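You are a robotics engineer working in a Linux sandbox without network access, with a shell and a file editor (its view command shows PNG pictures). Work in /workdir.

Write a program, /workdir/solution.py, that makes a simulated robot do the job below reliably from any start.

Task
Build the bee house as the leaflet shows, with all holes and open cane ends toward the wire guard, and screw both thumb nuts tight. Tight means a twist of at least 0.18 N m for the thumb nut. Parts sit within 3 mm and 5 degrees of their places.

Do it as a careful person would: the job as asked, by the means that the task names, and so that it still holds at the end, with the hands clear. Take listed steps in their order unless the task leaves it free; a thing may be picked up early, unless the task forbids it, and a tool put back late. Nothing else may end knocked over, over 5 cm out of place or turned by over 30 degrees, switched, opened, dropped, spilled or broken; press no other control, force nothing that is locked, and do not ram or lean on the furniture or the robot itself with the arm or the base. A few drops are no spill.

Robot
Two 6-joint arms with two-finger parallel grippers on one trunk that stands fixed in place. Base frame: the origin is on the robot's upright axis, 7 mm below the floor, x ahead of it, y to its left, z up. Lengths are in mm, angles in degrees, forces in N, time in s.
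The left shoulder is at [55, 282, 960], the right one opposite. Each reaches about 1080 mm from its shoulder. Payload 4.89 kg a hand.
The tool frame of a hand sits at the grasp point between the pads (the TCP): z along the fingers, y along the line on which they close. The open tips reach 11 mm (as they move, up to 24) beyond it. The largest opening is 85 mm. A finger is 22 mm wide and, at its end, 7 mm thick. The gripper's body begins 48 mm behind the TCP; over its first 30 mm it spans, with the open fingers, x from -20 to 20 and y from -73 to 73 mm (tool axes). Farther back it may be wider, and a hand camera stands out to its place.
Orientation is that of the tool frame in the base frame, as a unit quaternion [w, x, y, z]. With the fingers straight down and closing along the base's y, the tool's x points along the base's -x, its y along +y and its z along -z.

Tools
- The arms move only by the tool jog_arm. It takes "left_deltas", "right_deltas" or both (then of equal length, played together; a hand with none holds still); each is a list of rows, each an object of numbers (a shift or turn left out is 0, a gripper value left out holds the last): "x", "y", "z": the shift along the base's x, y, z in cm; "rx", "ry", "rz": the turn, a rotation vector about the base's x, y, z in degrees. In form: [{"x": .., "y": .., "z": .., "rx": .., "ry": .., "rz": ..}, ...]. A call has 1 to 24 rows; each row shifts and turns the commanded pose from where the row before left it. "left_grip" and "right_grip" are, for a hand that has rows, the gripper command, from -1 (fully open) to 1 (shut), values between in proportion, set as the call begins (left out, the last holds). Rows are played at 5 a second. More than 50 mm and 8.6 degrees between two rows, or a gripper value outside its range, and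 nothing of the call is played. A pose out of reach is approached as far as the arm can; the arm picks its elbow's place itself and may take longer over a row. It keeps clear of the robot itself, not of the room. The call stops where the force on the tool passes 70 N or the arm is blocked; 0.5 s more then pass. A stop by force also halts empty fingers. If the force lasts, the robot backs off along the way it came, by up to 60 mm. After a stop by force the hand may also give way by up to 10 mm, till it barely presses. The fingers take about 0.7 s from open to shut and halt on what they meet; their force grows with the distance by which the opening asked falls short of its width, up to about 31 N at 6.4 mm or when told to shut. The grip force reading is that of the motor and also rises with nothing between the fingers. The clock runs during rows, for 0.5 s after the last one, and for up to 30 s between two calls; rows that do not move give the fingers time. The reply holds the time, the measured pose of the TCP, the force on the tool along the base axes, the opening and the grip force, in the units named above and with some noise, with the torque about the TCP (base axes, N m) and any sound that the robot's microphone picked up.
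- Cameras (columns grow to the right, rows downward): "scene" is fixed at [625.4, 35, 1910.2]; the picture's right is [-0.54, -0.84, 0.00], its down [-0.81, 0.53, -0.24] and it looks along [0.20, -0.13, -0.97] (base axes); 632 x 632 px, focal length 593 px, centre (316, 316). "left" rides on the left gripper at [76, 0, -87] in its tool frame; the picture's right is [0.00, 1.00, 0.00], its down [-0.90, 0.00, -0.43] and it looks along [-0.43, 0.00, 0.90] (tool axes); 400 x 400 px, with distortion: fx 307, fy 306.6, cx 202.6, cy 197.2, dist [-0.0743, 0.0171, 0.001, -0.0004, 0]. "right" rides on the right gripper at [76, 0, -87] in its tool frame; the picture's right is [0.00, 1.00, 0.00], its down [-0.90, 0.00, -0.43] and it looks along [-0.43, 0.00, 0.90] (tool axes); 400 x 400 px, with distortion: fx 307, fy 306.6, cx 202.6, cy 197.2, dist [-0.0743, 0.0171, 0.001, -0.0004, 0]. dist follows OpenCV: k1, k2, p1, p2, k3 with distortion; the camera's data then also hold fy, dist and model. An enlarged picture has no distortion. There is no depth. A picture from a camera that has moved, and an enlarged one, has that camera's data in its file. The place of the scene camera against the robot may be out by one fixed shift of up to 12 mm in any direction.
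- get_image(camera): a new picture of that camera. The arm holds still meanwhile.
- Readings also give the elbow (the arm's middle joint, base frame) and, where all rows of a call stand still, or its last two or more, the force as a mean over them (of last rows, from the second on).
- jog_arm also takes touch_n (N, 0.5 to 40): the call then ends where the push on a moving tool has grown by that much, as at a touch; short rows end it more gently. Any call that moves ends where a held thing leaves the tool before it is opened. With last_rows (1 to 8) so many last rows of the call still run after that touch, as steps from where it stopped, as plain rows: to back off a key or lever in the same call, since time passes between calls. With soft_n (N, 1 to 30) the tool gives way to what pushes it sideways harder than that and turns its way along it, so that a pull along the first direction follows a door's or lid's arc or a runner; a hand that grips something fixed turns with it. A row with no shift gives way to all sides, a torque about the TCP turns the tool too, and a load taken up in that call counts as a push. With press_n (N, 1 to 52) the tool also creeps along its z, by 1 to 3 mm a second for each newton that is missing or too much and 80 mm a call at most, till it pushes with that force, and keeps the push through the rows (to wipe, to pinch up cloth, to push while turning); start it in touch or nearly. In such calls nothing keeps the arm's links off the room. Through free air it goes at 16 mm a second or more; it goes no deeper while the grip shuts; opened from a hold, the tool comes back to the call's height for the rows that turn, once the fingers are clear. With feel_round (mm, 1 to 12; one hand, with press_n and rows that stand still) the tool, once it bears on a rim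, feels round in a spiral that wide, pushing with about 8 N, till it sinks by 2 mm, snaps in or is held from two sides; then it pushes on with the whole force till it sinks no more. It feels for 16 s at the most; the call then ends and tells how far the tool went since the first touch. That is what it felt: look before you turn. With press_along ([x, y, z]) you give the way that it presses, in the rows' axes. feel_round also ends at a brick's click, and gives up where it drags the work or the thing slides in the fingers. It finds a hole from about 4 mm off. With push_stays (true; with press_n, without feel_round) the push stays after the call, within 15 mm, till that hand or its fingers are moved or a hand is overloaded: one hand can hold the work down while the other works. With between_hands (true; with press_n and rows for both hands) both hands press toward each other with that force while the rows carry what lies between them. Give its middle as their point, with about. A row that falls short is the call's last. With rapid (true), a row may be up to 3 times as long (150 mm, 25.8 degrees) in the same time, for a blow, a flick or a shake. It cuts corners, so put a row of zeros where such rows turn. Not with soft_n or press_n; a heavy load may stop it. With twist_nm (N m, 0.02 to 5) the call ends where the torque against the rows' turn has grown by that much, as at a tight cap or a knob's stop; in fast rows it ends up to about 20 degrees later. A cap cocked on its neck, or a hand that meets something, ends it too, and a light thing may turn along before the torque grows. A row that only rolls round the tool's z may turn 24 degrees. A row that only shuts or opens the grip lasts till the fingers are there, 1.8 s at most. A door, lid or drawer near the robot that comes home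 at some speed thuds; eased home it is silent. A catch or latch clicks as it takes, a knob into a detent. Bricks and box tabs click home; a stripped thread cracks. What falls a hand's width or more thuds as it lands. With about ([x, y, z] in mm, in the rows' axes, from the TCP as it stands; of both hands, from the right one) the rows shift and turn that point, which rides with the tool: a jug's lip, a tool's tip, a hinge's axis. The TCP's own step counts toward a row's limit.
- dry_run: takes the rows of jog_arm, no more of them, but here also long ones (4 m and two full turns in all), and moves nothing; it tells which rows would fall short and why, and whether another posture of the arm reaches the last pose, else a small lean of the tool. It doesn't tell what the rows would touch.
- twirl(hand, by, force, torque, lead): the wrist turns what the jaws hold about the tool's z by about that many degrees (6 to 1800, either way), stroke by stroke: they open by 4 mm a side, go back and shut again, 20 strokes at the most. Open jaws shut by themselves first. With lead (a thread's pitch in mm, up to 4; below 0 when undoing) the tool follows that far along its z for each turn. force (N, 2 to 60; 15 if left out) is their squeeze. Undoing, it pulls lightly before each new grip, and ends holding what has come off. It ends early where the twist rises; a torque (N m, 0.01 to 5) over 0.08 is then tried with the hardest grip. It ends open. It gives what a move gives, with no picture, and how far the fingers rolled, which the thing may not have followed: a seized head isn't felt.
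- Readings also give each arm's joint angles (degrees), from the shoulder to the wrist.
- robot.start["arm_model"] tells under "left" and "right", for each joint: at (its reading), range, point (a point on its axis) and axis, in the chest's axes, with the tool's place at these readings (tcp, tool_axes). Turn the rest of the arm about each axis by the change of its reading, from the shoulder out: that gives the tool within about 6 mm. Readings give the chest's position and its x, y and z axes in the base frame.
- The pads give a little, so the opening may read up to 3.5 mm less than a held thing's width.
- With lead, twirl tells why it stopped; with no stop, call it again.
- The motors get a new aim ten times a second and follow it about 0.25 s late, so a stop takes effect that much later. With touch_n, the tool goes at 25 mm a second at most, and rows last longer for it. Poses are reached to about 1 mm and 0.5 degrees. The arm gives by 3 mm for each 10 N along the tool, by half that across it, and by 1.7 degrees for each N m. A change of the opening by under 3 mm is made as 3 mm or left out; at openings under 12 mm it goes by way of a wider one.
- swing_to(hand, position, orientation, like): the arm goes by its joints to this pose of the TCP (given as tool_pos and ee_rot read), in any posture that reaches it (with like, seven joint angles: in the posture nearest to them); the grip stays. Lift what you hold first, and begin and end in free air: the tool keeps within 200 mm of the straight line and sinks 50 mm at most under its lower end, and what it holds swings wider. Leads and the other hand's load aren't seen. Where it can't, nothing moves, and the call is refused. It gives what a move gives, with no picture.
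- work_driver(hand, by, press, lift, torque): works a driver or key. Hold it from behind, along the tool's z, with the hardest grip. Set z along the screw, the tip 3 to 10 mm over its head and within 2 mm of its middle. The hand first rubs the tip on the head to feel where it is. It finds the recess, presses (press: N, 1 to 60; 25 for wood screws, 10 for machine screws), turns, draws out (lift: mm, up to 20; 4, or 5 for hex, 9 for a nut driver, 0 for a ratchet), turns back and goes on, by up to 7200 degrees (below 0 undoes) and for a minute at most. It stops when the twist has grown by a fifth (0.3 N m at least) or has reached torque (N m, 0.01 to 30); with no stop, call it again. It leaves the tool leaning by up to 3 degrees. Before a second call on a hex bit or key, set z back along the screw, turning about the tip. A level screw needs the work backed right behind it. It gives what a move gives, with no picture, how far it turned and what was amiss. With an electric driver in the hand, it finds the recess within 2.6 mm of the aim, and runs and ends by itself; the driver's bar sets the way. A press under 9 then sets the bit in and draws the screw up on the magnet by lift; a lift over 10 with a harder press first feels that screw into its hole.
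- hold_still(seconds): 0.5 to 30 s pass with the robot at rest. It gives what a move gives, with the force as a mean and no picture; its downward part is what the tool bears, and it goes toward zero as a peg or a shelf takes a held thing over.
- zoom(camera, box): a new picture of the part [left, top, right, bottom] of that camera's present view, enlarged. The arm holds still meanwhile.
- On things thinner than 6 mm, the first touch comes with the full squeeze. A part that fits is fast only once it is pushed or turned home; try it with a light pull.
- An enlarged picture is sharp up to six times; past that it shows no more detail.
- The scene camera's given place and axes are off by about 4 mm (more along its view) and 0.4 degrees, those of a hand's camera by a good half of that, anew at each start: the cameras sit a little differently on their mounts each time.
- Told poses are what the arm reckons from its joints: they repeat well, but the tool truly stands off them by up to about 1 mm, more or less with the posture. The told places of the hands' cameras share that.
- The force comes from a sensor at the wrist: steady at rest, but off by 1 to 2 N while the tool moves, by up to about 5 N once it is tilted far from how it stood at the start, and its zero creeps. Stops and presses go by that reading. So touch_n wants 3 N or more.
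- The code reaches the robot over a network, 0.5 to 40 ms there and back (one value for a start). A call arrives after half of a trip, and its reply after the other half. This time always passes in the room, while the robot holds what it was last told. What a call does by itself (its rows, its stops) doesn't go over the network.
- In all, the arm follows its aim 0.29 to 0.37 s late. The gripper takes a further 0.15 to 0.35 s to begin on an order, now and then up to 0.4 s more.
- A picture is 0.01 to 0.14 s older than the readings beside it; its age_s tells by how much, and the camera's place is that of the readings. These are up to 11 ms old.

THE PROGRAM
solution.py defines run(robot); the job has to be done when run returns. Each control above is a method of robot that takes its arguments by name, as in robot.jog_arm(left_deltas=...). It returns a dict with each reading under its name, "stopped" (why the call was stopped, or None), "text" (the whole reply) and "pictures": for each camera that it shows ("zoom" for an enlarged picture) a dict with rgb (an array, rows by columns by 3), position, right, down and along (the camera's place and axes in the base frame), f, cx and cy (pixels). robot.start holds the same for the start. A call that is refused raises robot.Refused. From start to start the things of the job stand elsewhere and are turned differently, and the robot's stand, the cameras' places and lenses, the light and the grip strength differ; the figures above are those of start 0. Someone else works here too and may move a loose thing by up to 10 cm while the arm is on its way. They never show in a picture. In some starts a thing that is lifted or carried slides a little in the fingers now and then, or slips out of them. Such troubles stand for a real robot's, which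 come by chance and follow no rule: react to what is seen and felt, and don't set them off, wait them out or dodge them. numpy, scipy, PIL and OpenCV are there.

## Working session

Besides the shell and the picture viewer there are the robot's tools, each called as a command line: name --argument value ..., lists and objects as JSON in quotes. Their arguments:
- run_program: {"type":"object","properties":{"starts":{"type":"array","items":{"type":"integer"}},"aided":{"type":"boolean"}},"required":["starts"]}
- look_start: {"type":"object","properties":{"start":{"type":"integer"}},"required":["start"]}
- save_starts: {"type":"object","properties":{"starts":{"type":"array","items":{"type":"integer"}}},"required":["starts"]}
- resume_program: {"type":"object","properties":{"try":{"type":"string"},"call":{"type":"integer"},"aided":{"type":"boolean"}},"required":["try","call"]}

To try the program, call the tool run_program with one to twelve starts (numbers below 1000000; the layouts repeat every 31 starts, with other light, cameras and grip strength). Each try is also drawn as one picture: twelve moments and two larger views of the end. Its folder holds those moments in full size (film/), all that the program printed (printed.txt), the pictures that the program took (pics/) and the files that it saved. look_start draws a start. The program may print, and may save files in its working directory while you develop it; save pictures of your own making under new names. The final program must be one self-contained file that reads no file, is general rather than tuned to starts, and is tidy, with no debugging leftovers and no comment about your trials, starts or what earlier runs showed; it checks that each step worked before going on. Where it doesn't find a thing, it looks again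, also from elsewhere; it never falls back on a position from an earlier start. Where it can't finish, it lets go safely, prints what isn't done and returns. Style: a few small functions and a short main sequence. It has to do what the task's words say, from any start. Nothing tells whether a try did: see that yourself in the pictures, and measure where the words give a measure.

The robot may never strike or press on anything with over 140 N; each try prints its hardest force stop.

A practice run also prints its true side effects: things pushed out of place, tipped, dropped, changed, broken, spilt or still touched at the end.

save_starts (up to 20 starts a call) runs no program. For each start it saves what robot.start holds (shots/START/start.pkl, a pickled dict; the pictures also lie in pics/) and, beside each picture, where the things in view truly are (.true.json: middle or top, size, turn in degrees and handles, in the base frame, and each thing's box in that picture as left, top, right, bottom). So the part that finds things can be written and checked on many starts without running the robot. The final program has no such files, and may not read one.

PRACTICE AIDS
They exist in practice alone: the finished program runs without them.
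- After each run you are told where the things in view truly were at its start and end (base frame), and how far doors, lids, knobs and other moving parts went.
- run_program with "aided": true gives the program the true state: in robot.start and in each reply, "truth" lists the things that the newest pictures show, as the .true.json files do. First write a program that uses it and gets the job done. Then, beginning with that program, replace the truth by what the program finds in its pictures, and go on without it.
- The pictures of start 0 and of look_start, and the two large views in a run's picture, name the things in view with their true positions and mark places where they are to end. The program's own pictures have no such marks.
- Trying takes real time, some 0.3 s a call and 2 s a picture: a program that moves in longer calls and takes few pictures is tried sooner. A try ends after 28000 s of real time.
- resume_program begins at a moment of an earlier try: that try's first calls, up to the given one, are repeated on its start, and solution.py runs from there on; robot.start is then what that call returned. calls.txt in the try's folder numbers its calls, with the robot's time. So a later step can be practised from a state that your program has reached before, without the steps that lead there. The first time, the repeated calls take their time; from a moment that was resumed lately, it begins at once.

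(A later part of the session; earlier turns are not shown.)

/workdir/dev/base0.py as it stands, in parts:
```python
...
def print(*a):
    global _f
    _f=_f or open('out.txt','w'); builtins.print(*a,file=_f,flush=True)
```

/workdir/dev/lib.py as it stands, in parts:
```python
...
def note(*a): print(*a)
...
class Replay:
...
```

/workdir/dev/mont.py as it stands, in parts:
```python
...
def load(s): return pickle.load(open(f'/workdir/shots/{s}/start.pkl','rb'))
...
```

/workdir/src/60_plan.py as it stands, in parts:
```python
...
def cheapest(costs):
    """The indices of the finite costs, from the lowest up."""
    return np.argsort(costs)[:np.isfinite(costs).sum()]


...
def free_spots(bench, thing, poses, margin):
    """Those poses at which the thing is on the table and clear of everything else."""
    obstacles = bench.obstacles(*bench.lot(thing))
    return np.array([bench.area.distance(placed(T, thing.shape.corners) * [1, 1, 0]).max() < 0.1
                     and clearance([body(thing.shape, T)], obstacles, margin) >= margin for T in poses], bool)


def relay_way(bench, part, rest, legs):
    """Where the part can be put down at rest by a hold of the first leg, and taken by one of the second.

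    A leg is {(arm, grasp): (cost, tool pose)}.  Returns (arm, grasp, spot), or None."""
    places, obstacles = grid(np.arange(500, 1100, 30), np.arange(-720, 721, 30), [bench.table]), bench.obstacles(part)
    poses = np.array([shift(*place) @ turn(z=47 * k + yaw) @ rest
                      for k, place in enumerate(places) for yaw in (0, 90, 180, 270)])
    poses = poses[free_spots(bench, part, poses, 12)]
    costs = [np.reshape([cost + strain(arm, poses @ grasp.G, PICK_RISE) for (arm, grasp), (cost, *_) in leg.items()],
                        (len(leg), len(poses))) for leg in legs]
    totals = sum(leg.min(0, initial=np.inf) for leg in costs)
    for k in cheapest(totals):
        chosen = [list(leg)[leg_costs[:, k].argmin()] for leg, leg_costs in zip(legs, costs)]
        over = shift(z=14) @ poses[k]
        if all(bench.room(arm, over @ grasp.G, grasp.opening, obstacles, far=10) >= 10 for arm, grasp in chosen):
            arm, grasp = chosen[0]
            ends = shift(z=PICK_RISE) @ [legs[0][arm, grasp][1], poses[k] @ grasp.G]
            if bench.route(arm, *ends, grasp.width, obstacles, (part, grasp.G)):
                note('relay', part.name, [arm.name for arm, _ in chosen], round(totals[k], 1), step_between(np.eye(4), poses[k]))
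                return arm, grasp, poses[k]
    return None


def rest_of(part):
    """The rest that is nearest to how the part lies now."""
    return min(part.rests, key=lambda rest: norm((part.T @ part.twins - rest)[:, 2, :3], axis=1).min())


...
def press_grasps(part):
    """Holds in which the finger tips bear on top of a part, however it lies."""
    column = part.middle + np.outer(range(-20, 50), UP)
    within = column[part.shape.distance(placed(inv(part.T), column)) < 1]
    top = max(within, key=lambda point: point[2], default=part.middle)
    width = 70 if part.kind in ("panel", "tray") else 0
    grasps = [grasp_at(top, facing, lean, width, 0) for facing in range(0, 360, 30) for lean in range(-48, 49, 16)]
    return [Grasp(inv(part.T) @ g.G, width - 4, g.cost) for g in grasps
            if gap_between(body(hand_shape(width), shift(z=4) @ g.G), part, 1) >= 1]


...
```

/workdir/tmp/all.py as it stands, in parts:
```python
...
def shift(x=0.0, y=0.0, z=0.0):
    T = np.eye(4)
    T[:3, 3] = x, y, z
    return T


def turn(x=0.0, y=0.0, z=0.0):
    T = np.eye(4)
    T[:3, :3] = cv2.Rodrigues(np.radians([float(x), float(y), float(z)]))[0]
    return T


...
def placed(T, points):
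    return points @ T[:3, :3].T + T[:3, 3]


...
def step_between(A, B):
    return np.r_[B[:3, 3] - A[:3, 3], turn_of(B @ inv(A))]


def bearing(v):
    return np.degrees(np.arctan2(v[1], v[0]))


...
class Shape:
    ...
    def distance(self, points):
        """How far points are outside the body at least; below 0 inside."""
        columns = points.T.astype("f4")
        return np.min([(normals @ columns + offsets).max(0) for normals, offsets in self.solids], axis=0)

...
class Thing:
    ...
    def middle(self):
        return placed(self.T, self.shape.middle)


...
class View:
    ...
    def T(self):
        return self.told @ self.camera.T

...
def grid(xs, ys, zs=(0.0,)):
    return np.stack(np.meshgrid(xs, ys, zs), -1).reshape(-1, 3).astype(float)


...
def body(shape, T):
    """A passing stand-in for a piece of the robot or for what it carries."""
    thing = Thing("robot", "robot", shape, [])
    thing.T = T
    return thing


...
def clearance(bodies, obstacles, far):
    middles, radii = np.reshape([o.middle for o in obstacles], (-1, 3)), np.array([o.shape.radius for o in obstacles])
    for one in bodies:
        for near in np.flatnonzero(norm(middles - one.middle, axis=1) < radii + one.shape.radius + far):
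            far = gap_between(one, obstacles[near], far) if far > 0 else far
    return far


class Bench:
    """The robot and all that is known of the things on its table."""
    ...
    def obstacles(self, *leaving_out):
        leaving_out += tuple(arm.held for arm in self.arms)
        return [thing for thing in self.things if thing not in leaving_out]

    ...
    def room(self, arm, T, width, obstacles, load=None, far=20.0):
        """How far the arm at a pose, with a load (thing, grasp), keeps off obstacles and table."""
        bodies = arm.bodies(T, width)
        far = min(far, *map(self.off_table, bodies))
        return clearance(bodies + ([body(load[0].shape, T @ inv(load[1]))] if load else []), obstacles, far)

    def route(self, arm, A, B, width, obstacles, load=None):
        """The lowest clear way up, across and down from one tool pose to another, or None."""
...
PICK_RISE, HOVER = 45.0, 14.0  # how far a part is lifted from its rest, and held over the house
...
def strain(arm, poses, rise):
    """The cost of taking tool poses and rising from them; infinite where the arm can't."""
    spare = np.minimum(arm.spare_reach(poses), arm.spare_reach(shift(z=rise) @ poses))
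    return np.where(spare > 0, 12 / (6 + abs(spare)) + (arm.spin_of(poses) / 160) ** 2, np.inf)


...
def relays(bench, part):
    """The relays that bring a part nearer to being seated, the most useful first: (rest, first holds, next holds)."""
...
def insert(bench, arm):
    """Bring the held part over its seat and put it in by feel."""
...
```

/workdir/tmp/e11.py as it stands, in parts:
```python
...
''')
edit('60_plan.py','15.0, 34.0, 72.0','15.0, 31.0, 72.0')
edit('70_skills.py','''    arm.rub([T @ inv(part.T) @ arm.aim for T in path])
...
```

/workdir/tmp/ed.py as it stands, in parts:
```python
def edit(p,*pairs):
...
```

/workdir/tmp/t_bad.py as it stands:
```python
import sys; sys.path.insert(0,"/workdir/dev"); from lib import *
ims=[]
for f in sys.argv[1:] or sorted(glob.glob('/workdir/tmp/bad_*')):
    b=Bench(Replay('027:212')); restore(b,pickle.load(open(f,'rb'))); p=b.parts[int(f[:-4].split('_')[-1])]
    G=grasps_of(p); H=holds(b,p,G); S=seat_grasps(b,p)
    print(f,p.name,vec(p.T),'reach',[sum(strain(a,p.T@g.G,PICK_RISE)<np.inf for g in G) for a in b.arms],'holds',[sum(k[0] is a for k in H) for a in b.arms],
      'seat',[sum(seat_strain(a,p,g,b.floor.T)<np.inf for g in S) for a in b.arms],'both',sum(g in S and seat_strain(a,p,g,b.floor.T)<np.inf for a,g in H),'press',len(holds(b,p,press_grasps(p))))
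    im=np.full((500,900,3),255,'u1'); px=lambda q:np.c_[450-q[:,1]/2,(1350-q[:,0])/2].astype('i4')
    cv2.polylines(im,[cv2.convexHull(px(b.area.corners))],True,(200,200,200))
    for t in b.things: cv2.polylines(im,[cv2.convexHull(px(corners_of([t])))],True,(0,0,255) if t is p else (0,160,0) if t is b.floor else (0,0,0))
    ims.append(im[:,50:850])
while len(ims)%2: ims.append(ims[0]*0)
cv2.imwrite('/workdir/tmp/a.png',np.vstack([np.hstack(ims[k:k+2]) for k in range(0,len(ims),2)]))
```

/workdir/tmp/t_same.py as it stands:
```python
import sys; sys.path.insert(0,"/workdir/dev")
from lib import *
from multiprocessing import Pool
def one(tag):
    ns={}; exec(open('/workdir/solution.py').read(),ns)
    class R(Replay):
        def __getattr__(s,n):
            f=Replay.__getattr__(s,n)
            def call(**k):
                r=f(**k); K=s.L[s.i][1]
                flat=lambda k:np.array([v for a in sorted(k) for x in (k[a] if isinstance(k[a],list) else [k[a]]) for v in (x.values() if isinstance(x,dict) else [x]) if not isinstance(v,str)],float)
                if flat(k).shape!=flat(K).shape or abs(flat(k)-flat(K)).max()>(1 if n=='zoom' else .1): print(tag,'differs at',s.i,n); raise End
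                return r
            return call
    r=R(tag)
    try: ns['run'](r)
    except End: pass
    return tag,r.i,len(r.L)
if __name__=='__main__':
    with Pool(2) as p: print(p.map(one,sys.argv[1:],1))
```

```bash
cd /workdir && cat src/30_vision.py
```

```text
# -------------------------------------------------------------------------------------- vision

ON_TABLE = np.array([8, 8, 0.01, 0.001, 0.001, 6])  # how far a fit is likely to shift and turn a thing
AT_ANY_HEIGHT = np.array([8, 8, 10, 0.001, 0.001, 6])
ANYHOW = np.array([8, 8, 8, 5, 5, 6])
COARSE, FINE, CLOSE = (5, 3, 2, 1.2), (3, 2.5, 1.5, 0.8, 0.6), (1.2, 0.8, 0.6, 0.5)  # how far fits look for edges
FOUND, SURE = 0.4, 0.6  # the least merit of a true match, and one that no false match reaches


def told_pose(picture):
    T = shift(*picture["position"])
    T[:3, :3] = Rotation.from_matrix(np.c_[picture["right"], picture["down"], picture["along"]]).as_matrix()
    return T


class Camera:
    """A camera, fixed or on an arm.  T is how it truly sits against its told place."""

    def __init__(self, robot, name, arm=None):
        self.robot, self.name, self.arm, self.T = robot, name, arm, np.eye(4)
        self.lens, self.cast = robot.start["pictures"][name], None
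        self.fixing = inv(self.carrier()) @ told_pose(self.lens)

    def carrier(self):
        return self.arm.T if self.arm else np.eye(4)

    def balanced(self, image):
        """The image as a multiple of the grey that the table showed in the first one."""
        if self.cast is None:
            colours = image[::4, ::4].reshape(-1, 3)
            greys = colours[(colours.min(1) > 0.72 * colours.max(1)) & (colours.max(1) < 235)]
            self.cast = np.median(greys[greys[:, 2] >= np.percentile(greys[:, 2], 65)], axis=0)
        return image / self.cast

    def picture(self, points=None, margin=0.0):
        """An enlarged picture of the points with a margin, or of the whole view."""
        size = len(self.lens["rgb"])
        low, high = np.zeros(2), np.full(2, size)
        if points is not None:
            q = placed(inv(self.carrier() @ self.fixing @ self.T), points)
            depth = np.maximum(q[:, 2:], 10)
            rays = np.clip([(q[:, :2] + s * margin) / depth for s in SIDES], -1, 1).reshape(-1, 2)
            rays *= 1 + self.lens.get("dist", [0])[0] * (rays ** 2).sum(1, keepdims=True)
            pixels = np.clip(rays * self.lens["f"] + [self.lens["cx"], self.lens["cy"]], 0, size)
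            low, high = pixels.min(0), pixels.max(0)
        half = max(size / 12, *(high - low) / 2)
        middle = np.clip((low + high) / 2, half, size - half)
        return self.robot.zoom(camera=self.name, box=np.r_[middle - half, middle + half].tolist())["pictures"]["zoom"]


class View:
    """One picture, with its camera and the things that may hide each other in it."""

    def __init__(self, picture, camera, things):
        self.camera, self.things, self.f, self.told = camera, things, picture["f"], told_pose(picture)
        self.centre = np.array([picture["cx"], picture["cy"]]) - 0.5
        self.image = cv2.GaussianBlur(picture["rgb"].astype("f4"), (0, 0), 0.8)
        self.size = np.array(self.image.shape[1::-1])
        hue, saturation, value = cv2.split(cv2.cvtColor(camera.balanced(self.image), cv2.COLOR_RGB2HSV))
        masks = {colour: ((hue - h0) % 360 <= h1 - h0) & (saturation >= s0) & (saturation <= s1)
                 & (value >= v0) & (value <= v1) for colour, (h0, h1, s0, s1, v0, v1) in COLOURS.items()}
        self.masks = np.array([masks[colour] | masks[IN_GLARE.get(colour, colour)] for colour in COLOURS])
        self.known = np.zeros(self.image.shape[:2], "u1")
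        self.gaps = self.edge_distances()

    def ignore(self, things):
        """Let the edges of these things no longer count as a sign of anything else."""
        for thing in things:
            for edge in placed_edges(thing.T, Sight(self, thing).edges):
                ends, scale = self.pixels(edge[:3] + np.outer(SIDES, edge[3:]))
                cv2.polylines(self.known, [ends.round().astype("i4")], False, 1, max(2, round(2.5 / scale[0])))
        self.gaps = self.edge_distances()

    def edge_distances(self):
        """For each of 12 directions, how far each pixel is from an edge that runs that way."""
        dx, dy = cv2.Sobel(self.image, -1, 1, 0), cv2.Sobel(self.image, -1, 0, 1)
        across = np.degrees(np.arctan2(2 * (dx * dy).sum(2), (dx * dx - dy * dy).sum(2))) / 2
        edge = cv2.Canny(self.image.astype("u1"), 22, 45, L2gradient=True) > 255 * self.known
        away = [~(edge & (abs((across - way) % 180 - 90) < 20)) for way in range(0, 180, 15)]
        return np.array([cv2.distanceTransform(a.astype("u1"), cv2.DIST_L2, 3) for a in away])

    @property
    def T(self):
        return self.told @ self.camera.T

    def pixels(self, points):
        """The pixels of points, and the size of a pixel at each."""
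        q = placed(inv(self.T), points)
        scale = np.maximum(q[..., 2], 1) / self.f
        return q[..., :2] / scale[..., None] + self.centre, scale

    def ways(self, edges):
        return unit(self.pixels(edges[:, :3] + 0.1 * edges[:, 3:])[0] - self.pixels(edges[:, :3])[0])

    def inside(self, pixels, border=4):
        return ((pixels >= border) & (pixels < self.size - 1 - border)).all(-1)

    def read(self, maps, layers, points, outside):
        pixels = self.pixels(points)[0]
        u, v = np.moveaxis(np.clip(pixels + 0.5, 0, self.size - 1).astype(int), -1, 0)
        return np.where(self.inside(pixels, 0), maps[layers, v, u], outside)

    def shows(self, points, thing, own_margin=None):
        shown = self.inside(self.pixels(points)[0])
        for other in self.things:
            if other is not thing:
                shown[shown] = ~hidden_by(other, points[shown], self.T[:3, 3], -1 if other.kind == "robot" else 0.3)
        if own_margin is not None:
            shown[shown] = ~hidden_by(thing, points[shown], self.T[:3, 3], own_margin)
        return shown


def hidden_by(thing, points, eye, margin):
    rays = unit(points - eye)
    hidden = norm(np.cross(rays, thing.middle - eye), axis=1) < thing.shape.radius + 3
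    if hidden.any():
        back = inv(thing.T)
        hidden[hidden] = thing.shape.hides(placed(back, points[hidden]), placed(back, eye), margin)
    return hidden


def placed_edges(T, edges):
    return np.c_[placed(T, edges[:, :3]), edges[:, 3:] @ T[:3, :3].T]


class Sight:
    """The edges of one thing in one view, and where the picture has them."""

    def __init__(self, view, thing):
        self.view, self.thing = view, thing
        edges = thing.shape.outline(placed(inv(thing.T), view.T[:3, 3]))
        self.edges = edges[view.shows(placed(thing.T, edges[:, :3]), thing)]
        self.trust = np.where(self.edges[:, 2] < thing.shape.low[2] + 0.1, 0.3, 1.0)

    def match(self, reach):
        """Look across each edge for the nearest strong change of colour, about reach mm far."""
        edges = placed_edges(self.thing.T, self.edges)
        pixels, scale = self.view.pixels(edges[:, :3])
        way = self.view.ways(edges)
        self.normal, self.width = way[:, ::-1] * [1, -1], max(1.5, reach / np.median(scale))
        steps = np.arange(-2 * self.width - 1, 2 * self.width + 1.1, 0.5)
        line = pixels[:, None] + self.normal[:, None] * steps[:, None]
        colour = np.mean([cv2.remap(self.view.image, (line + k * way[:, None]).astype("f4"), None, cv2.INTER_CUBIC,
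                                    borderMode=cv2.BORDER_REPLICATE) for k in (-1.2, 0, 1.2)], axis=0)
        slope = norm(colour[:, 2:] - colour[:, :-2], axis=2)
        before, here, after = slope[:, :-2], slope[:, 1:-1], slope[:, 2:]
        merit = ((here > before) & (here >= after) & (here > 5)) * here * np.exp(-0.5 * (steps[2:-2] / self.width) ** 2)
        best = np.arange(len(edges)), merit.argmax(1)
        fine = 0.25 * (before - after)[best] / np.minimum((before - 2 * here + after)[best], -1e-6)
        self.found = merit[best] > 0
        self.target = pixels + self.normal * (self.found * (steps[2:-2][best[1]] + fine))[:, None]

    def misses(self):
        """How many pixels each edge point is off, and how that grows as the point shifts."""
        points = placed(self.thing.T, self.edges[:, :3])
        pixels, scale = self.view.pixels(points)
        depth = -((pixels - self.view.centre) * self.normal).sum(1) / self.view.f
        growth = np.c_[self.normal, depth] / scale[:, None] @ self.view.T[:3, :3].T
        return ((pixels - self.target) * self.normal).sum(1), points, growth, scale

    def hits(self):
        """For each edge point, whether the picture has an edge there."""
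        self.match(0.8)
        miss, points, _, scale = self.misses()
        known = self.view.read(self.view.known[None], 0, points, 0)
        return self.found & (abs(miss) < np.maximum(1.0, 0.6 / scale)) & (known == 0)


def sights_of(pairs):
    return [sight for sight in (Sight(*pair) for pair in pairs) if len(sight.edges) > 5]


def merit_of(views, things):
    """From 0 to 1: how well the things' edges and colours match the views."""
    hits, tints = [hit for sight in sights_of(product(views, things)) for hit in sight.hits()], []
    for view, thing in product(views, things):
        points = placed(thing.T, thing.spots)
        shown = view.shows(points, thing, -0.5)
        tints += list(view.read(view.masks, thing.colours[shown], points[shown], 0))
    return sum(hits) / (len(hits) + 8) * (sum(tints) + 0.5) / (len(tints) + 1)


def fit(pairs, freedoms, reaches=FINE):
    """Move things and camera mounts till the edges of the (view, thing) pairs match the pictures.

    A freedom is (bodies that move as one, the frame they move in, the likely size of the move)."""
    sights = sights_of(pairs)
    stiffness = np.concatenate([spread for _, _, spread in freedoms]) ** -2.0
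    total = np.zeros(len(stiffness))
    for reach, softness in product(reaches, (0.9, 0.5, 0.35)):
        H, b = np.diag(stiffness), stiffness * total
        for sight in sights:
            if softness == 0.9:
                sight.match(reach)
            miss, points, growth, scale = sight.misses()
            J = np.hstack([((sight.thing in bodies) - (sight.view.camera in bodies))
                           * levers(sight.view.T if frame is None else frame, points, growth)
                           for bodies, frame, _ in freedoms])
            doubt = (1 + (miss / (softness * sight.width)) ** 2) ** 2 * (1 + (0.4 / scale) ** 2)
            weight = sight.found * sight.trust / doubt
            H, b = H + J.T @ (J * weight[:, None]), b + J.T @ (weight * miss)
        change = -np.linalg.solve(H, b)
        total += change
        for (bodies, frame, _), step in zip(freedoms, change.reshape(-1, 6)):
            move = shift(*step[:3]) @ turn(*step[3:])
            for body in bodies:
                body.T = body.T @ move if frame is None else frame @ move @ inv(frame) @ body.T


def levers(frame, points, growth):
    return np.c_[growth @ frame[:3, :3], np.radians(np.cross(points - frame[:3, 3], growth) @ frame[:3, :3])]


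def features(things, T, eye):
    """Some edge points and coloured spots that the eye would see with the first thing at T."""
    move = T @ inv(things[0].T)
    eye = placed(inv(move), eye)
    edges = np.vstack([placed_edges(t.T, t.shape.contours(placed(inv(t.T), eye))) for t in things])
    edges = edges[::1 + len(edges) // 260]
    points = np.vstack([edges[:, :3]] + [placed(t.T, t.spots) for t in things])
    shown = ~np.any([hidden_by(t, points, eye, -0.5) for t in things], axis=0)
    lines, dots = shown[:len(edges)], shown[len(edges):]
    colours = np.concatenate([t.colours for t in things])
    return placed_edges(move, edges[lines]), placed(move, points[len(edges):][dots]), colours[dots]


def edge_score(view, edges, shifts, slack):
    """For each shift, how well the edges lie within slack of like edges in the picture."""
    there = placed_edges(shift(*shifts.mean(0)), edges)
    ways = np.round(bearing(view.ways(there).T) / 15).astype(int) % 12
    gaps = view.read(view.gaps, ways, edges[:, :3] + shifts[:, None], 999) * view.pixels(there[:, :3])[1]
    return np.maximum(0, 1 - gaps / slack).sum(1) / (len(edges) + 1)


def guesses(views, things, poses, shifts, slack):
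    """Score the things at each pose and shift by colours and edges; the best shift of each pose."""
    found = []
    for T in poses:
        seen = [(view, *features(things, T, view.T[:3, 3] - shifts.mean(0))) for view in views]
        tints = np.hstack([view.read(view.masks, colours, dots + shifts[:, None], 0.5)
                           for view, _, dots, colours in seen])
        tint = tints.sum(1) / max(1, tints.shape[1])
        likely = np.flatnonzero(tint > max(0.5, tint.max() - 0.25))
        if len(likely):
            by_edges = sum(edge_score(view, edges, shifts[likely], slack) for view, edges, _, _ in seen)
            score = tint[likely] ** 2 * by_edges
            found.append((score.max(), shift(*shifts[likely[score.argmax()]]) @ T))
    return found


def keep_best(things, found):
    """Leave the things at the best of some (merit, pose) and return that merit."""
    merit, T = max(found, key=lambda guess: guess[0], default=(0.0, things[0].T))
    put(things, T)
    return merit


def refined(views, things, T, spread, reaches=FINE):
    """Fit the things, beginning at the pose T.  Returns (merit, pose)."""
    put(things, T)
    fit(product(views, things), [(things, shift(*things[0].middle) @ turn(z=bearing(T[:3, 0])), spread)], reaches)
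    return merit_of(views, things), things[0].T


def best_guess(views, things, found, spread=ON_TABLE, reaches=COARSE):
    """Fit the best few guesses, leave the things at the best of those and return its merit."""
    chosen, corners = [], things[0].shape.corners
    for _, T in sorted(found, key=lambda guess: -guess[0]):
        if len(chosen) < 4 and all(abs(placed(T - other, corners)).max() > 10 for other in chosen):
            chosen.append(T)
    return keep_best(things, [refined(views, things, T, spread, reaches) for T in chosen])


def grid(xs, ys, zs=(0.0,)):
    return np.stack(np.meshgrid(xs, ys, zs), -1).reshape(-1, 3).astype(float)


def likely_places(view, thing, rest, table, stacked):
    """Where the thing's colour shows over the bare table or, if stacked, on top of other things."""
    step = 3 if thing.kind in ("nut", "cane") else 5
    heights = table + np.arange(0, 170 if stacked else 1, 2 * step)
    places = grid(np.arange(400, 1300, step), np.arange(-830, 830, step), heights)
    tops = places + UP * np.median(placed(rest, thing.spots)[:, 2])
    main = np.flatnonzero(np.bincount(thing.colours) > len(thing.colours) / 4)
    mask = cv2.dilate(view.masks[main].any(0).astype("u1"), np.ones((5, 5)))
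    likely = view.read(mask[None], 0, tops, 0) > 0
    places, tops = places[likely], tops[likely]
    gaps = np.full(len(places), 99.0)
    for other in view.things:
        near = norm(places - other.middle, axis=1) < other.shape.radius + 50
        if other.name not in ("robot", "leaflet"):
            gaps[near] = np.minimum(gaps[near], other.shape.distance(placed(inv(other.T), places[near])))
    likely = (places[:, 2] == table) | (gaps < 0.3 * thing.shape.radius) if stacked else gaps > 5
    likely[likely] = view.shows(tops[likely], thing)
    return places[likely]


def search_table(view, things, rest, table, stacked=False):
    """Search all of the table that the view shows, away from the things that are known already."""
    first = things[0]
    span = 180 if first.kind in ("roof", "floor", "tray", "holder") else 360
    if first.kind == "nut" and abs(rest[2, 2]) > 0.5:
        span = 1
    poses = [turn(z=yaw - 90) @ rest for yaw in range(0, span, 4)]
    put(things, NOWHERE)
    places = likely_places(view, first, rest, table, stacked)
    cells = np.unique(places // [200, 200, 9999], axis=0, return_inverse=True)[1].ravel()
    groups = [places[cells == cell] for cell in set(cells) if (cells == cell).sum() > 6]
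    found = [guess for group in groups for guess in guesses([view], things, poses, group, 8)]
    return best_guess([view], things, found, ANYHOW if stacked else ON_TABLE)


def search_near(views, things, spread=ON_TABLE):
    """Search level, within 35 mm of where the things are thought to be."""
    poses = [moved(things[0].T, np.r_[0, 0, 0, 0, 0, yaw]) for yaw in np.arange(-6, 7, 2)]
    offsets = np.linspace(-35, 35, 29)
    return best_guess(views, things, guesses(views, things, poses, grid(offsets, offsets), 6), spread)


def search_freely(views, things):
    """Search at any height and tilt, by ever smaller random steps."""
    thing, random = things[0], np.random.default_rng(0)
    middle, angles = shift(*thing.shape.middle), {"cane": [22, 0, 14], "nut": [25, 25, 0]}.get(thing.kind, [18, 18, 18])
    for size in (1, 1, 0.7, 0.5, 0.35, 0.25, 0.15):
        turns = np.vstack([0 * UP, random.uniform(-size, size, (30, 3)) * angles])
        poses = [thing.T @ middle @ turn(*t) @ inv(middle) for t in turns]
        found = guesses(views, things, poses, random.uniform(-size, size, (1500, 3)) * 25, 1 + 8 * size)
        keep_best(things, found)
    return best_guess(views, things, found, ANYHOW)
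```

```bash
cd /workdir && python tmp/t_bad.py; python tmp/study6.py "[(217,739),(208,743),(222,736)]"
```

```text
/workdir/tmp/bad_208_743_0.pkl green tray [823.64 155.06 743.     0.     0.    89.41] reach [np.int64(127), np.int64(80)] holds [80, 64] seat [np.int64(35), np.int64(56)] both 0 press 48
/workdir/tmp/bad_217_739_3.pkl yellow tray [1064.61  174.02  739.      0.     -0.     -1.84] reach [np.int64(0), np.int64(0)] holds [0, 0] seat [np.int64(16), np.int64(40)] both 0 press 0
/workdir/tmp/bad_222_736_0.pkl green tray [830.96  62.19 736.     0.     0.    93.27] reach [np.int64(156), np.int64(126)] holds [156, 126] seat [np.int64(0), np.int64(56)] both 0 press 49
217 739 -11   0  12 | yellow tray:[1065.  174.  754.]XXX thin:l>R 32s
208 743   0   0   0 | green tray:[824. 155. 765.]XXX back:l>R 37s
222 736   0   0   0 | green tray:[831.  62. 758.]XXX 34s
```

```bash
cd /workdir/tmp && cat > e_last.py <<'EOF'
from ed import edit
edit('60_plan.py',
'''    width = 70 if part.kind in ("panel", "tray") else 0
''','''    width = {"panel": 70, "tray": 36}.get(part.kind, 0)
''',
'''    poses = np.array([shift(*place) @ turn(z=47 * k + yaw) @ rest
                      for k, place in enumerate(places) for yaw in (0, 90, 180, 270)])
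    poses = poses[free_spots(bench, part, poses, 12)]
''','''    poses = [shift(*place) @ turn(z=47 * k + yaw) for k, place in enumerate(places) for yaw in (0, 90, 180, 270)]
    poses += [shift(*part.middle[:2], bench.table) @ shift(*offset) @ turn(z=bearing(part.T[:3, 0]) + 180)
              for offset in grid((-15, 0, 15), (-15, 0, 15))]
    poses = (poses @ rest)[free_spots(bench, part, poses @ rest, 12)]
''')
EOF
cat ed.py; python e_last.py; cd ..; python tmp/study6.py "[(217,739),(208,743),(222,736)]"
```

```text
def edit(p,*pairs):
    p='/workdir/src/'+p; s=open(p).read()
    for a,b in zip(pairs[::2],pairs[1::2]):
        if '...' in a and a.count('\n')==0 and a.startswith(('def ','    def ')):
            i=s.index(a.split('...')[0]); ind=len(a)-len(a.lstrip())
            import re
            m=re.search(r'\n\n+(?= {0,%d}\S)'%ind,s[i:]); j=i+m.start() if m else len(s.rstrip('\n'))
            s=s[:i]+b.strip('\n')+s[j:] if b else s[:i].rstrip('\n')+s[j:]
        else:
            assert s.count(a)==1,(p,s.count(a),a); s=s.replace(a,b)
    open(p,'w').write(s)
217 739 -11   0  12 | yello:DRAG120>R thin:l>R 36s
208 743   0   0   0 | green tray:[824. 155. 765.]XXX back:l>R 41s
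222 736   0   0   0 | green:l>R 37s
```

```bash
cd /workdir && cat > tmp/t_b2.py <<'EOF'
import sys; sys.path.insert(0,"/workdir/dev"); from lib import *
f='/workdir/tmp/bad_208_743_0.pkl'
b=Bench(Replay('027:212')); restore(b,pickle.load(open(f,'rb'))); p=b.parts[0]
rest,*legs=next(relays(b,p))
for off in grid((-15,0,15),(-15,0,15)):
    T=shift(*p.middle[:2], b.table) @ shift(*off) @ turn(z=bearing(p.T[:3, 0]) + 180)@rest
    costs=[np.array([c+strain(a,T@g.G,PICK_RISE) for (a,g),(c,*_) in leg.items()]) for leg in legs]
    ch=[list(l)[c.argmin()] for l,c in zip(legs,costs)]
    a,g=ch[0]
    ends = shift(z=PICK_RISE) @ [legs[0][a, g][1], T @ g.G]
    print(off,round(clearance([body(p.shape,T)],b.obstacles(p),30),1),[c.min().round(1) for c in costs],[a.name for a,g in ch],[round(b.room(a,shift(z=14)@T@g.G,g.opening,b.obstacles(p),far=10),1) for a,g in ch], bool(b.route(a,*ends,g.width,b.obstacles(p),(p,g.G))))
EOF
python tmp/t_b2.py
```

```text
[-15. -15.   0.] 17.4 [np.float64(1.3), np.float64(2.1)] ['left', 'right'] [np.float32(-1.6), 10] True
[  0. -15.   0.] 21.7 [np.float64(1.3), np.float64(2.1)] ['left', 'right'] [np.float32(-1.4), 10] True
[ 15. -15.   0.] 6.9 [np.float64(1.3), np.float64(2.2)] ['left', 'right'] [np.float32(-1.1), 10] True
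[-15.   0.   0.] 17.7 [np.float64(1.3), np.float64(2.1)] ['left', 'right'] [np.float32(-15.5), 10] True
[0. 0. 0.] 18.0 [np.float64(1.3), np.float64(2.2)] ['left', 'right'] [np.float32(-15.2), 10] True
[15.  0.  0.] 7.2 [np.float64(1.3), np.float64(2.2)] ['left', 'right'] [np.float32(-15.0), 10] True
[-15.  15.   0.] 3.1 [np.float64(1.3), np.float64(2.2)] ['left', 'right'] [np.float32(-17.6), 10] True
[ 0. 15.  0.] 3.4 [np.float64(1.3), np.float64(2.2)] ['left', 'right'] [np.float32(-17.7), 10] True
[15. 15.  0.] 3.6 [np.float64(1.3), np.float64(2.2)] ['left', 'right'] [np.float32(-17.7), 10] True
```

```bash
cd /workdir/tmp && cat > e_last2.py <<'EOF'
from ed import edit
edit('60_plan.py','def relay_way(...','''
def relay_way(bench, part, rest, legs):
    """Where the part can be put down at rest by a hold of the first leg, and taken by one of the second.

    A leg is {(arm, grasp): (cost, tool pose)}.  Returns (arm, grasp, spot), or None."""
    def has_room(arm, grasp, spot):
        return bench.room(arm, shift(z=14) @ spot @ grasp.G, grasp.opening, obstacles, far=10) >= 10

    places, obstacles = grid(np.arange(500, 1100, 30), np.arange(-720, 721, 30), [bench.table]), bench.obstacles(part)
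    poses = [shift(*place) @ turn(z=47 * k + yaw) for k, place in enumerate(places) for yaw in (0, 90, 180, 270)]
    poses += [shift(*part.middle[:2], bench.table) @ shift(*offset) @ turn(z=bearing(part.T[:3, 0]) + 180)
              for offset in grid((-15, 0, 15), (-15, 0, 15))]
    poses = (poses @ rest)[free_spots(bench, part, poses @ rest, 12)]
    costs = [np.reshape([cost + strain(arm, poses @ grasp.G, PICK_RISE) for (arm, grasp), (cost, *_) in leg.items()],
                        (len(leg), len(poses))) for leg in legs]
    totals = sum(leg.min(0, initial=np.inf) for leg in costs)
    for choice, k in product((1, 40), cheapest(totals)):  # with the best holds only, then with lesser ones too
        options = [[list(leg)[j] for j in cheapest(cost[:, k])[:choice]] for leg, cost in zip(legs, costs)]
        chosen = [next((hold for hold in option if has_room(*hold, poses[k])), None) for option in options]
        if all(chosen):
            arm, grasp = chosen[0]
            ends = shift(z=PICK_RISE) @ [legs[0][arm, grasp][1], poses[k] @ grasp.G]
            if bench.route(arm, *ends, grasp.width, obstacles, (part, grasp.G)):
                note('relay', part.name, [arm.name for arm, _ in chosen], round(totals[k], 1), step_between(np.eye(4), poses[k]))
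                return arm, grasp, poses[k]
    return None
''')
EOF
python e_last2.py; cd ..; python tmp/study6.py "[(217,739),(208,743),(222,736),(233-31,740)]"
```

```text
217 739 -11   0  12 | yello:DRAG120>R thin:l>R 35s
208 743   0   0   0 | green tray:[824. 155. 765.]XXX back:l>R 40s
222 736   0   0   0 | green:l>R 37s
202 740   0   0   0 | green:l>R wire:l>R back:l>R 52s
```

```bash
cd /workdir && cat >> tmp/t_b2.py <<'EOF'
    print('   free',free_spots(b,p,[T],12),b.area.distance(placed(T, p.shape.corners) * [1, 1, 0]).max(),[sum(b.room(a,shift(z=14)@T@g.G,g.opening,b.obstacles(p),far=10)>=10 for a,g in [list(l)[j] for j in cheapest(c)]) for l,c in zip(legs,costs)],[len(cheapest(c)) for c in costs])
EOF
python tmp/t_b2.py
```

```text
[-15. -15.   0.] 17.4 [np.float64(1.3), np.float64(2.1)] ['left', 'right'] [np.float32(-1.6), 10] True
   free [ True] -9.0 [np.int64(0), np.int64(51)] [26, 89]
[  0. -15.   0.] 21.7 [np.float64(1.3), np.float64(2.1)] ['left', 'right'] [np.float32(-1.4), 10] True
   free [ True] -9.0 [np.int64(0), np.int64(51)] [23, 88]
[ 15. -15.   0.] 6.9 [np.float64(1.3), np.float64(2.2)] ['left', 'right'] [np.float32(-1.1), 10] True
   free [False] -9.0 [np.int64(0), np.int64(51)] [22, 79]
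[-15.   0.   0.] 17.7 [np.float64(1.3), np.float64(2.1)] ['left', 'right'] [np.float32(-15.5), 10] True
   free [ True] -9.0 [np.int64(0), np.int64(51)] [26, 86]
[0. 0. 0.] 18.0 [np.float64(1.3), np.float64(2.2)] ['left', 'right'] [np.float32(-15.2), 10] True
   free [ True] -9.0 [np.int64(0), np.int64(51)] [24, 79]
[15.  0.  0.] 7.2 [np.float64(1.3), np.float64(2.2)] ['left', 'right'] [np.float32(-15.0), 10] True
   free [False] -9.0 [np.int64(0), np.int64(51)] [22, 75]
[-15.  15.   0.] 3.1 [np.float64(1.3), np.float64(2.2)] ['left', 'right'] [np.float32(-17.6), 10] True
   free [False] -9.0 [np.int64(0), np.int64(51)] [27, 79]
[ 0. 15.  0.] 3.4 [np.float64(1.3), np.float64(2.2)] ['left', 'right'] [np.float32(-17.7), 10] True
   free [False] -9.0 [np.int64(0), np.int64(51)] [24, 75]
[15. 15.  0.] 3.6 [np.float64(1.3), np.float64(2.2)] ['left', 'right'] [np.float32(-17.7), 10] True
   free [False] -9.0 [np.int64(0), np.int64(51)] [23, 69]
```

```bash
cd /workdir/tmp && cat > e_last3.py <<'EOF'
from ed import edit
edit('60_plan.py','def relay_way(...','''
def relay_way(bench, part, rest, legs):
    """Where the part can be put down at rest by a hold of the first leg, and taken by one of the second.

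    A leg is {(arm, grasp): (cost, tool pose)}.  Returns (arm, grasp, spot), or None."""
    places, obstacles = grid(np.arange(500, 1100, 30), np.arange(-720, 721, 30), [bench.table]), bench.obstacles(part)
    poses = [shift(*place) @ turn(z=47 * k + yaw) for k, place in enumerate(places) for yaw in (0, 90, 180, 270)]
    poses += [shift(*part.middle[:2], bench.table) @ shift(*offset) @ turn(z=bearing(part.T[:3, 0]) + 180)
              for offset in grid((-15, 0, 15), (-15, 0, 15))]
    poses = (poses @ rest)[free_spots(bench, part, poses @ rest, 12)]
    costs = [np.reshape([cost + strain(arm, poses @ grasp.G, PICK_RISE) for (arm, grasp), (cost, *_) in leg.items()],
                        (len(leg), len(poses))) for leg in legs]
    totals = sum(leg.min(0, initial=np.inf) for leg in costs)
    for k in cheapest(totals):
        chosen = [list(leg)[leg_costs[:, k].argmin()] for leg, leg_costs in zip(legs, costs)]
        over = shift(z=14) @ poses[k]
        if all(bench.room(arm, over @ grasp.G, grasp.opening, obstacles, far=10) >= 10 for arm, grasp in chosen):
            arm, grasp = chosen[0]
            ends = shift(z=PICK_RISE) @ [legs[0][arm, grasp][1], poses[k] @ grasp.G]
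            if bench.route(arm, *ends, grasp.width, obstacles, (part, grasp.G)):
                note('relay', part.name, [arm.name for arm, _ in chosen], round(totals[k], 1), step_between(np.eye(4), poses[k]))
                return arm, grasp, poses[k]
    return None
''')
EOF
python e_last3.py; cd ..; dev/build.sh final; python dev/unused.py; awk 'length>120' solution.py; diff tmp/solution_029.py solution.py; python tmp/t_same.py 027:212 2>&1 | tail -5
```

```text
1883 solution.py
unused run
long fit 24
170c170,172
<     "blue": (192, 228, 0.26, 1, 0.3, 9), "paper": (0, 360, 0, 0.19, 1.12, 9), "dark": (0, 360, 0, 1, 0, 0.42)}
---
>     "blue": (192, 228, 0.26, 1, 0.3, 9), "paper": (0, 360, 0, 0.19, 1.12, 9), "cream": (37, 66, 0.1, 1, 1.12, 9),
>     "dark": (0, 360, 0, 1, 0, 0.42)}
> IN_GLARE = {"brass": "paper", "yellow": "cream"}  # what a shiny colour may look like
374,376c376,378
<         self.masks = np.array([((hue - h0) % 360 <= h1 - h0) & (saturation >= s0) & (saturation <= s1)
<                                & (value >= v0) & (value <= v1) for h0, h1, s0, s1, v0, v1 in COLOURS.values()])
<         self.masks[list(COLOURS).index("brass")] |= self.masks[list(COLOURS).index("paper")]  # brass may glare
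---
>         masks = {colour: ((hue - h0) % 360 <= h1 - h0) & (saturation >= s0) & (saturation <= s1)
>                  & (value >= v0) & (value <= v1) for colour, (h0, h1, s0, s1, v0, v1) in COLOURS.items()}
>         self.masks = np.array([masks[colour] | masks[IN_GLARE.get(colour, colour)] for colour in COLOURS])
1352,1354c1354,1357
<     poses = np.array([shift(*place) @ turn(z=47 * k + yaw) @ rest
<                       for k, place in enumerate(places) for yaw in (0, 90, 180, 270)])
<     poses = poses[free_spots(bench, part, poses, 12)]
---
>     poses = [shift(*place) @ turn(z=47 * k + yaw) for k, place in enumerate(places) for yaw in (0, 90, 180, 270)]
>     poses += [shift(*part.middle[:2], bench.table) @ shift(*offset) @ turn(z=bearing(part.T[:3, 0]) + 180)
>               for offset in grid((-15, 0, 15), (-15, 0, 15))]
>     poses = (poses @ rest)[free_spots(bench, part, poses @ rest, 12)]
1420c1423,1425
<     """Where the floor is best built on: (its step, its pose with the front chosen, arm, grasp, tool pose)."""
---
>     """Where the floor is best built on, even if it creeps a little meanwhile.
> 
>     Returns (its step, its pose with the front chosen, arm, grasp, tool pose)."""
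1427c1432,1433
<     costs = building_costs(bench, poses) + 3 * size + 12 * (size > 0) + 40 * (size > 1)
---
>     crept = np.array([shift(5, y) @ poses @ turn(z=yaw) for y, yaw in product((-4, 4), (-2.5, 2.5))])
>     costs = building_costs(bench, crept).max(0) + 3 * size + 12 * (size > 0) + 40 * (size > 1)
1452c1458
<     width = 70 if part.kind in ("panel", "tray") else 0
---
>     width = {"panel": 70, "tray": 36}.get(part.kind, 0)
1582a1589,1590
>     if part.holder or part.kind == "panel" and abs(part.T[2, 1]) < 0.2:  # its holder would come along, or it would fall
>         raise Trouble(f"the {part.name} is out of reach")
1608a1617,1618
>     if all(seat_strain(arm, part, g, bench.floor.T) == np.inf for arm in bench.arms for g in seat_grasps(bench, part)):
>         raise Trouble(f"the place of the {part.name} is out of reach")
1832c1842
<     holder, thing.holder = thing.holder, None
---
>     site, holder, thing.holder = bench.floor.middle, thing.holder, None
1836a1847,1848
>     if thing is bench.parts[0] and norm(bench.floor.middle - site) > 10 and not is_seated(bench, thing):
>         place_floor(bench, bench.floor)
027:212 differs at 72 jog_arm
[('027:212', 72, 775)]
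```

```bash
cd /workdir && cp solution.py tmp/solution_030.py && rm -rf tmp/src_030 && cp -r src tmp/src_030
```

```text
(no output)
```

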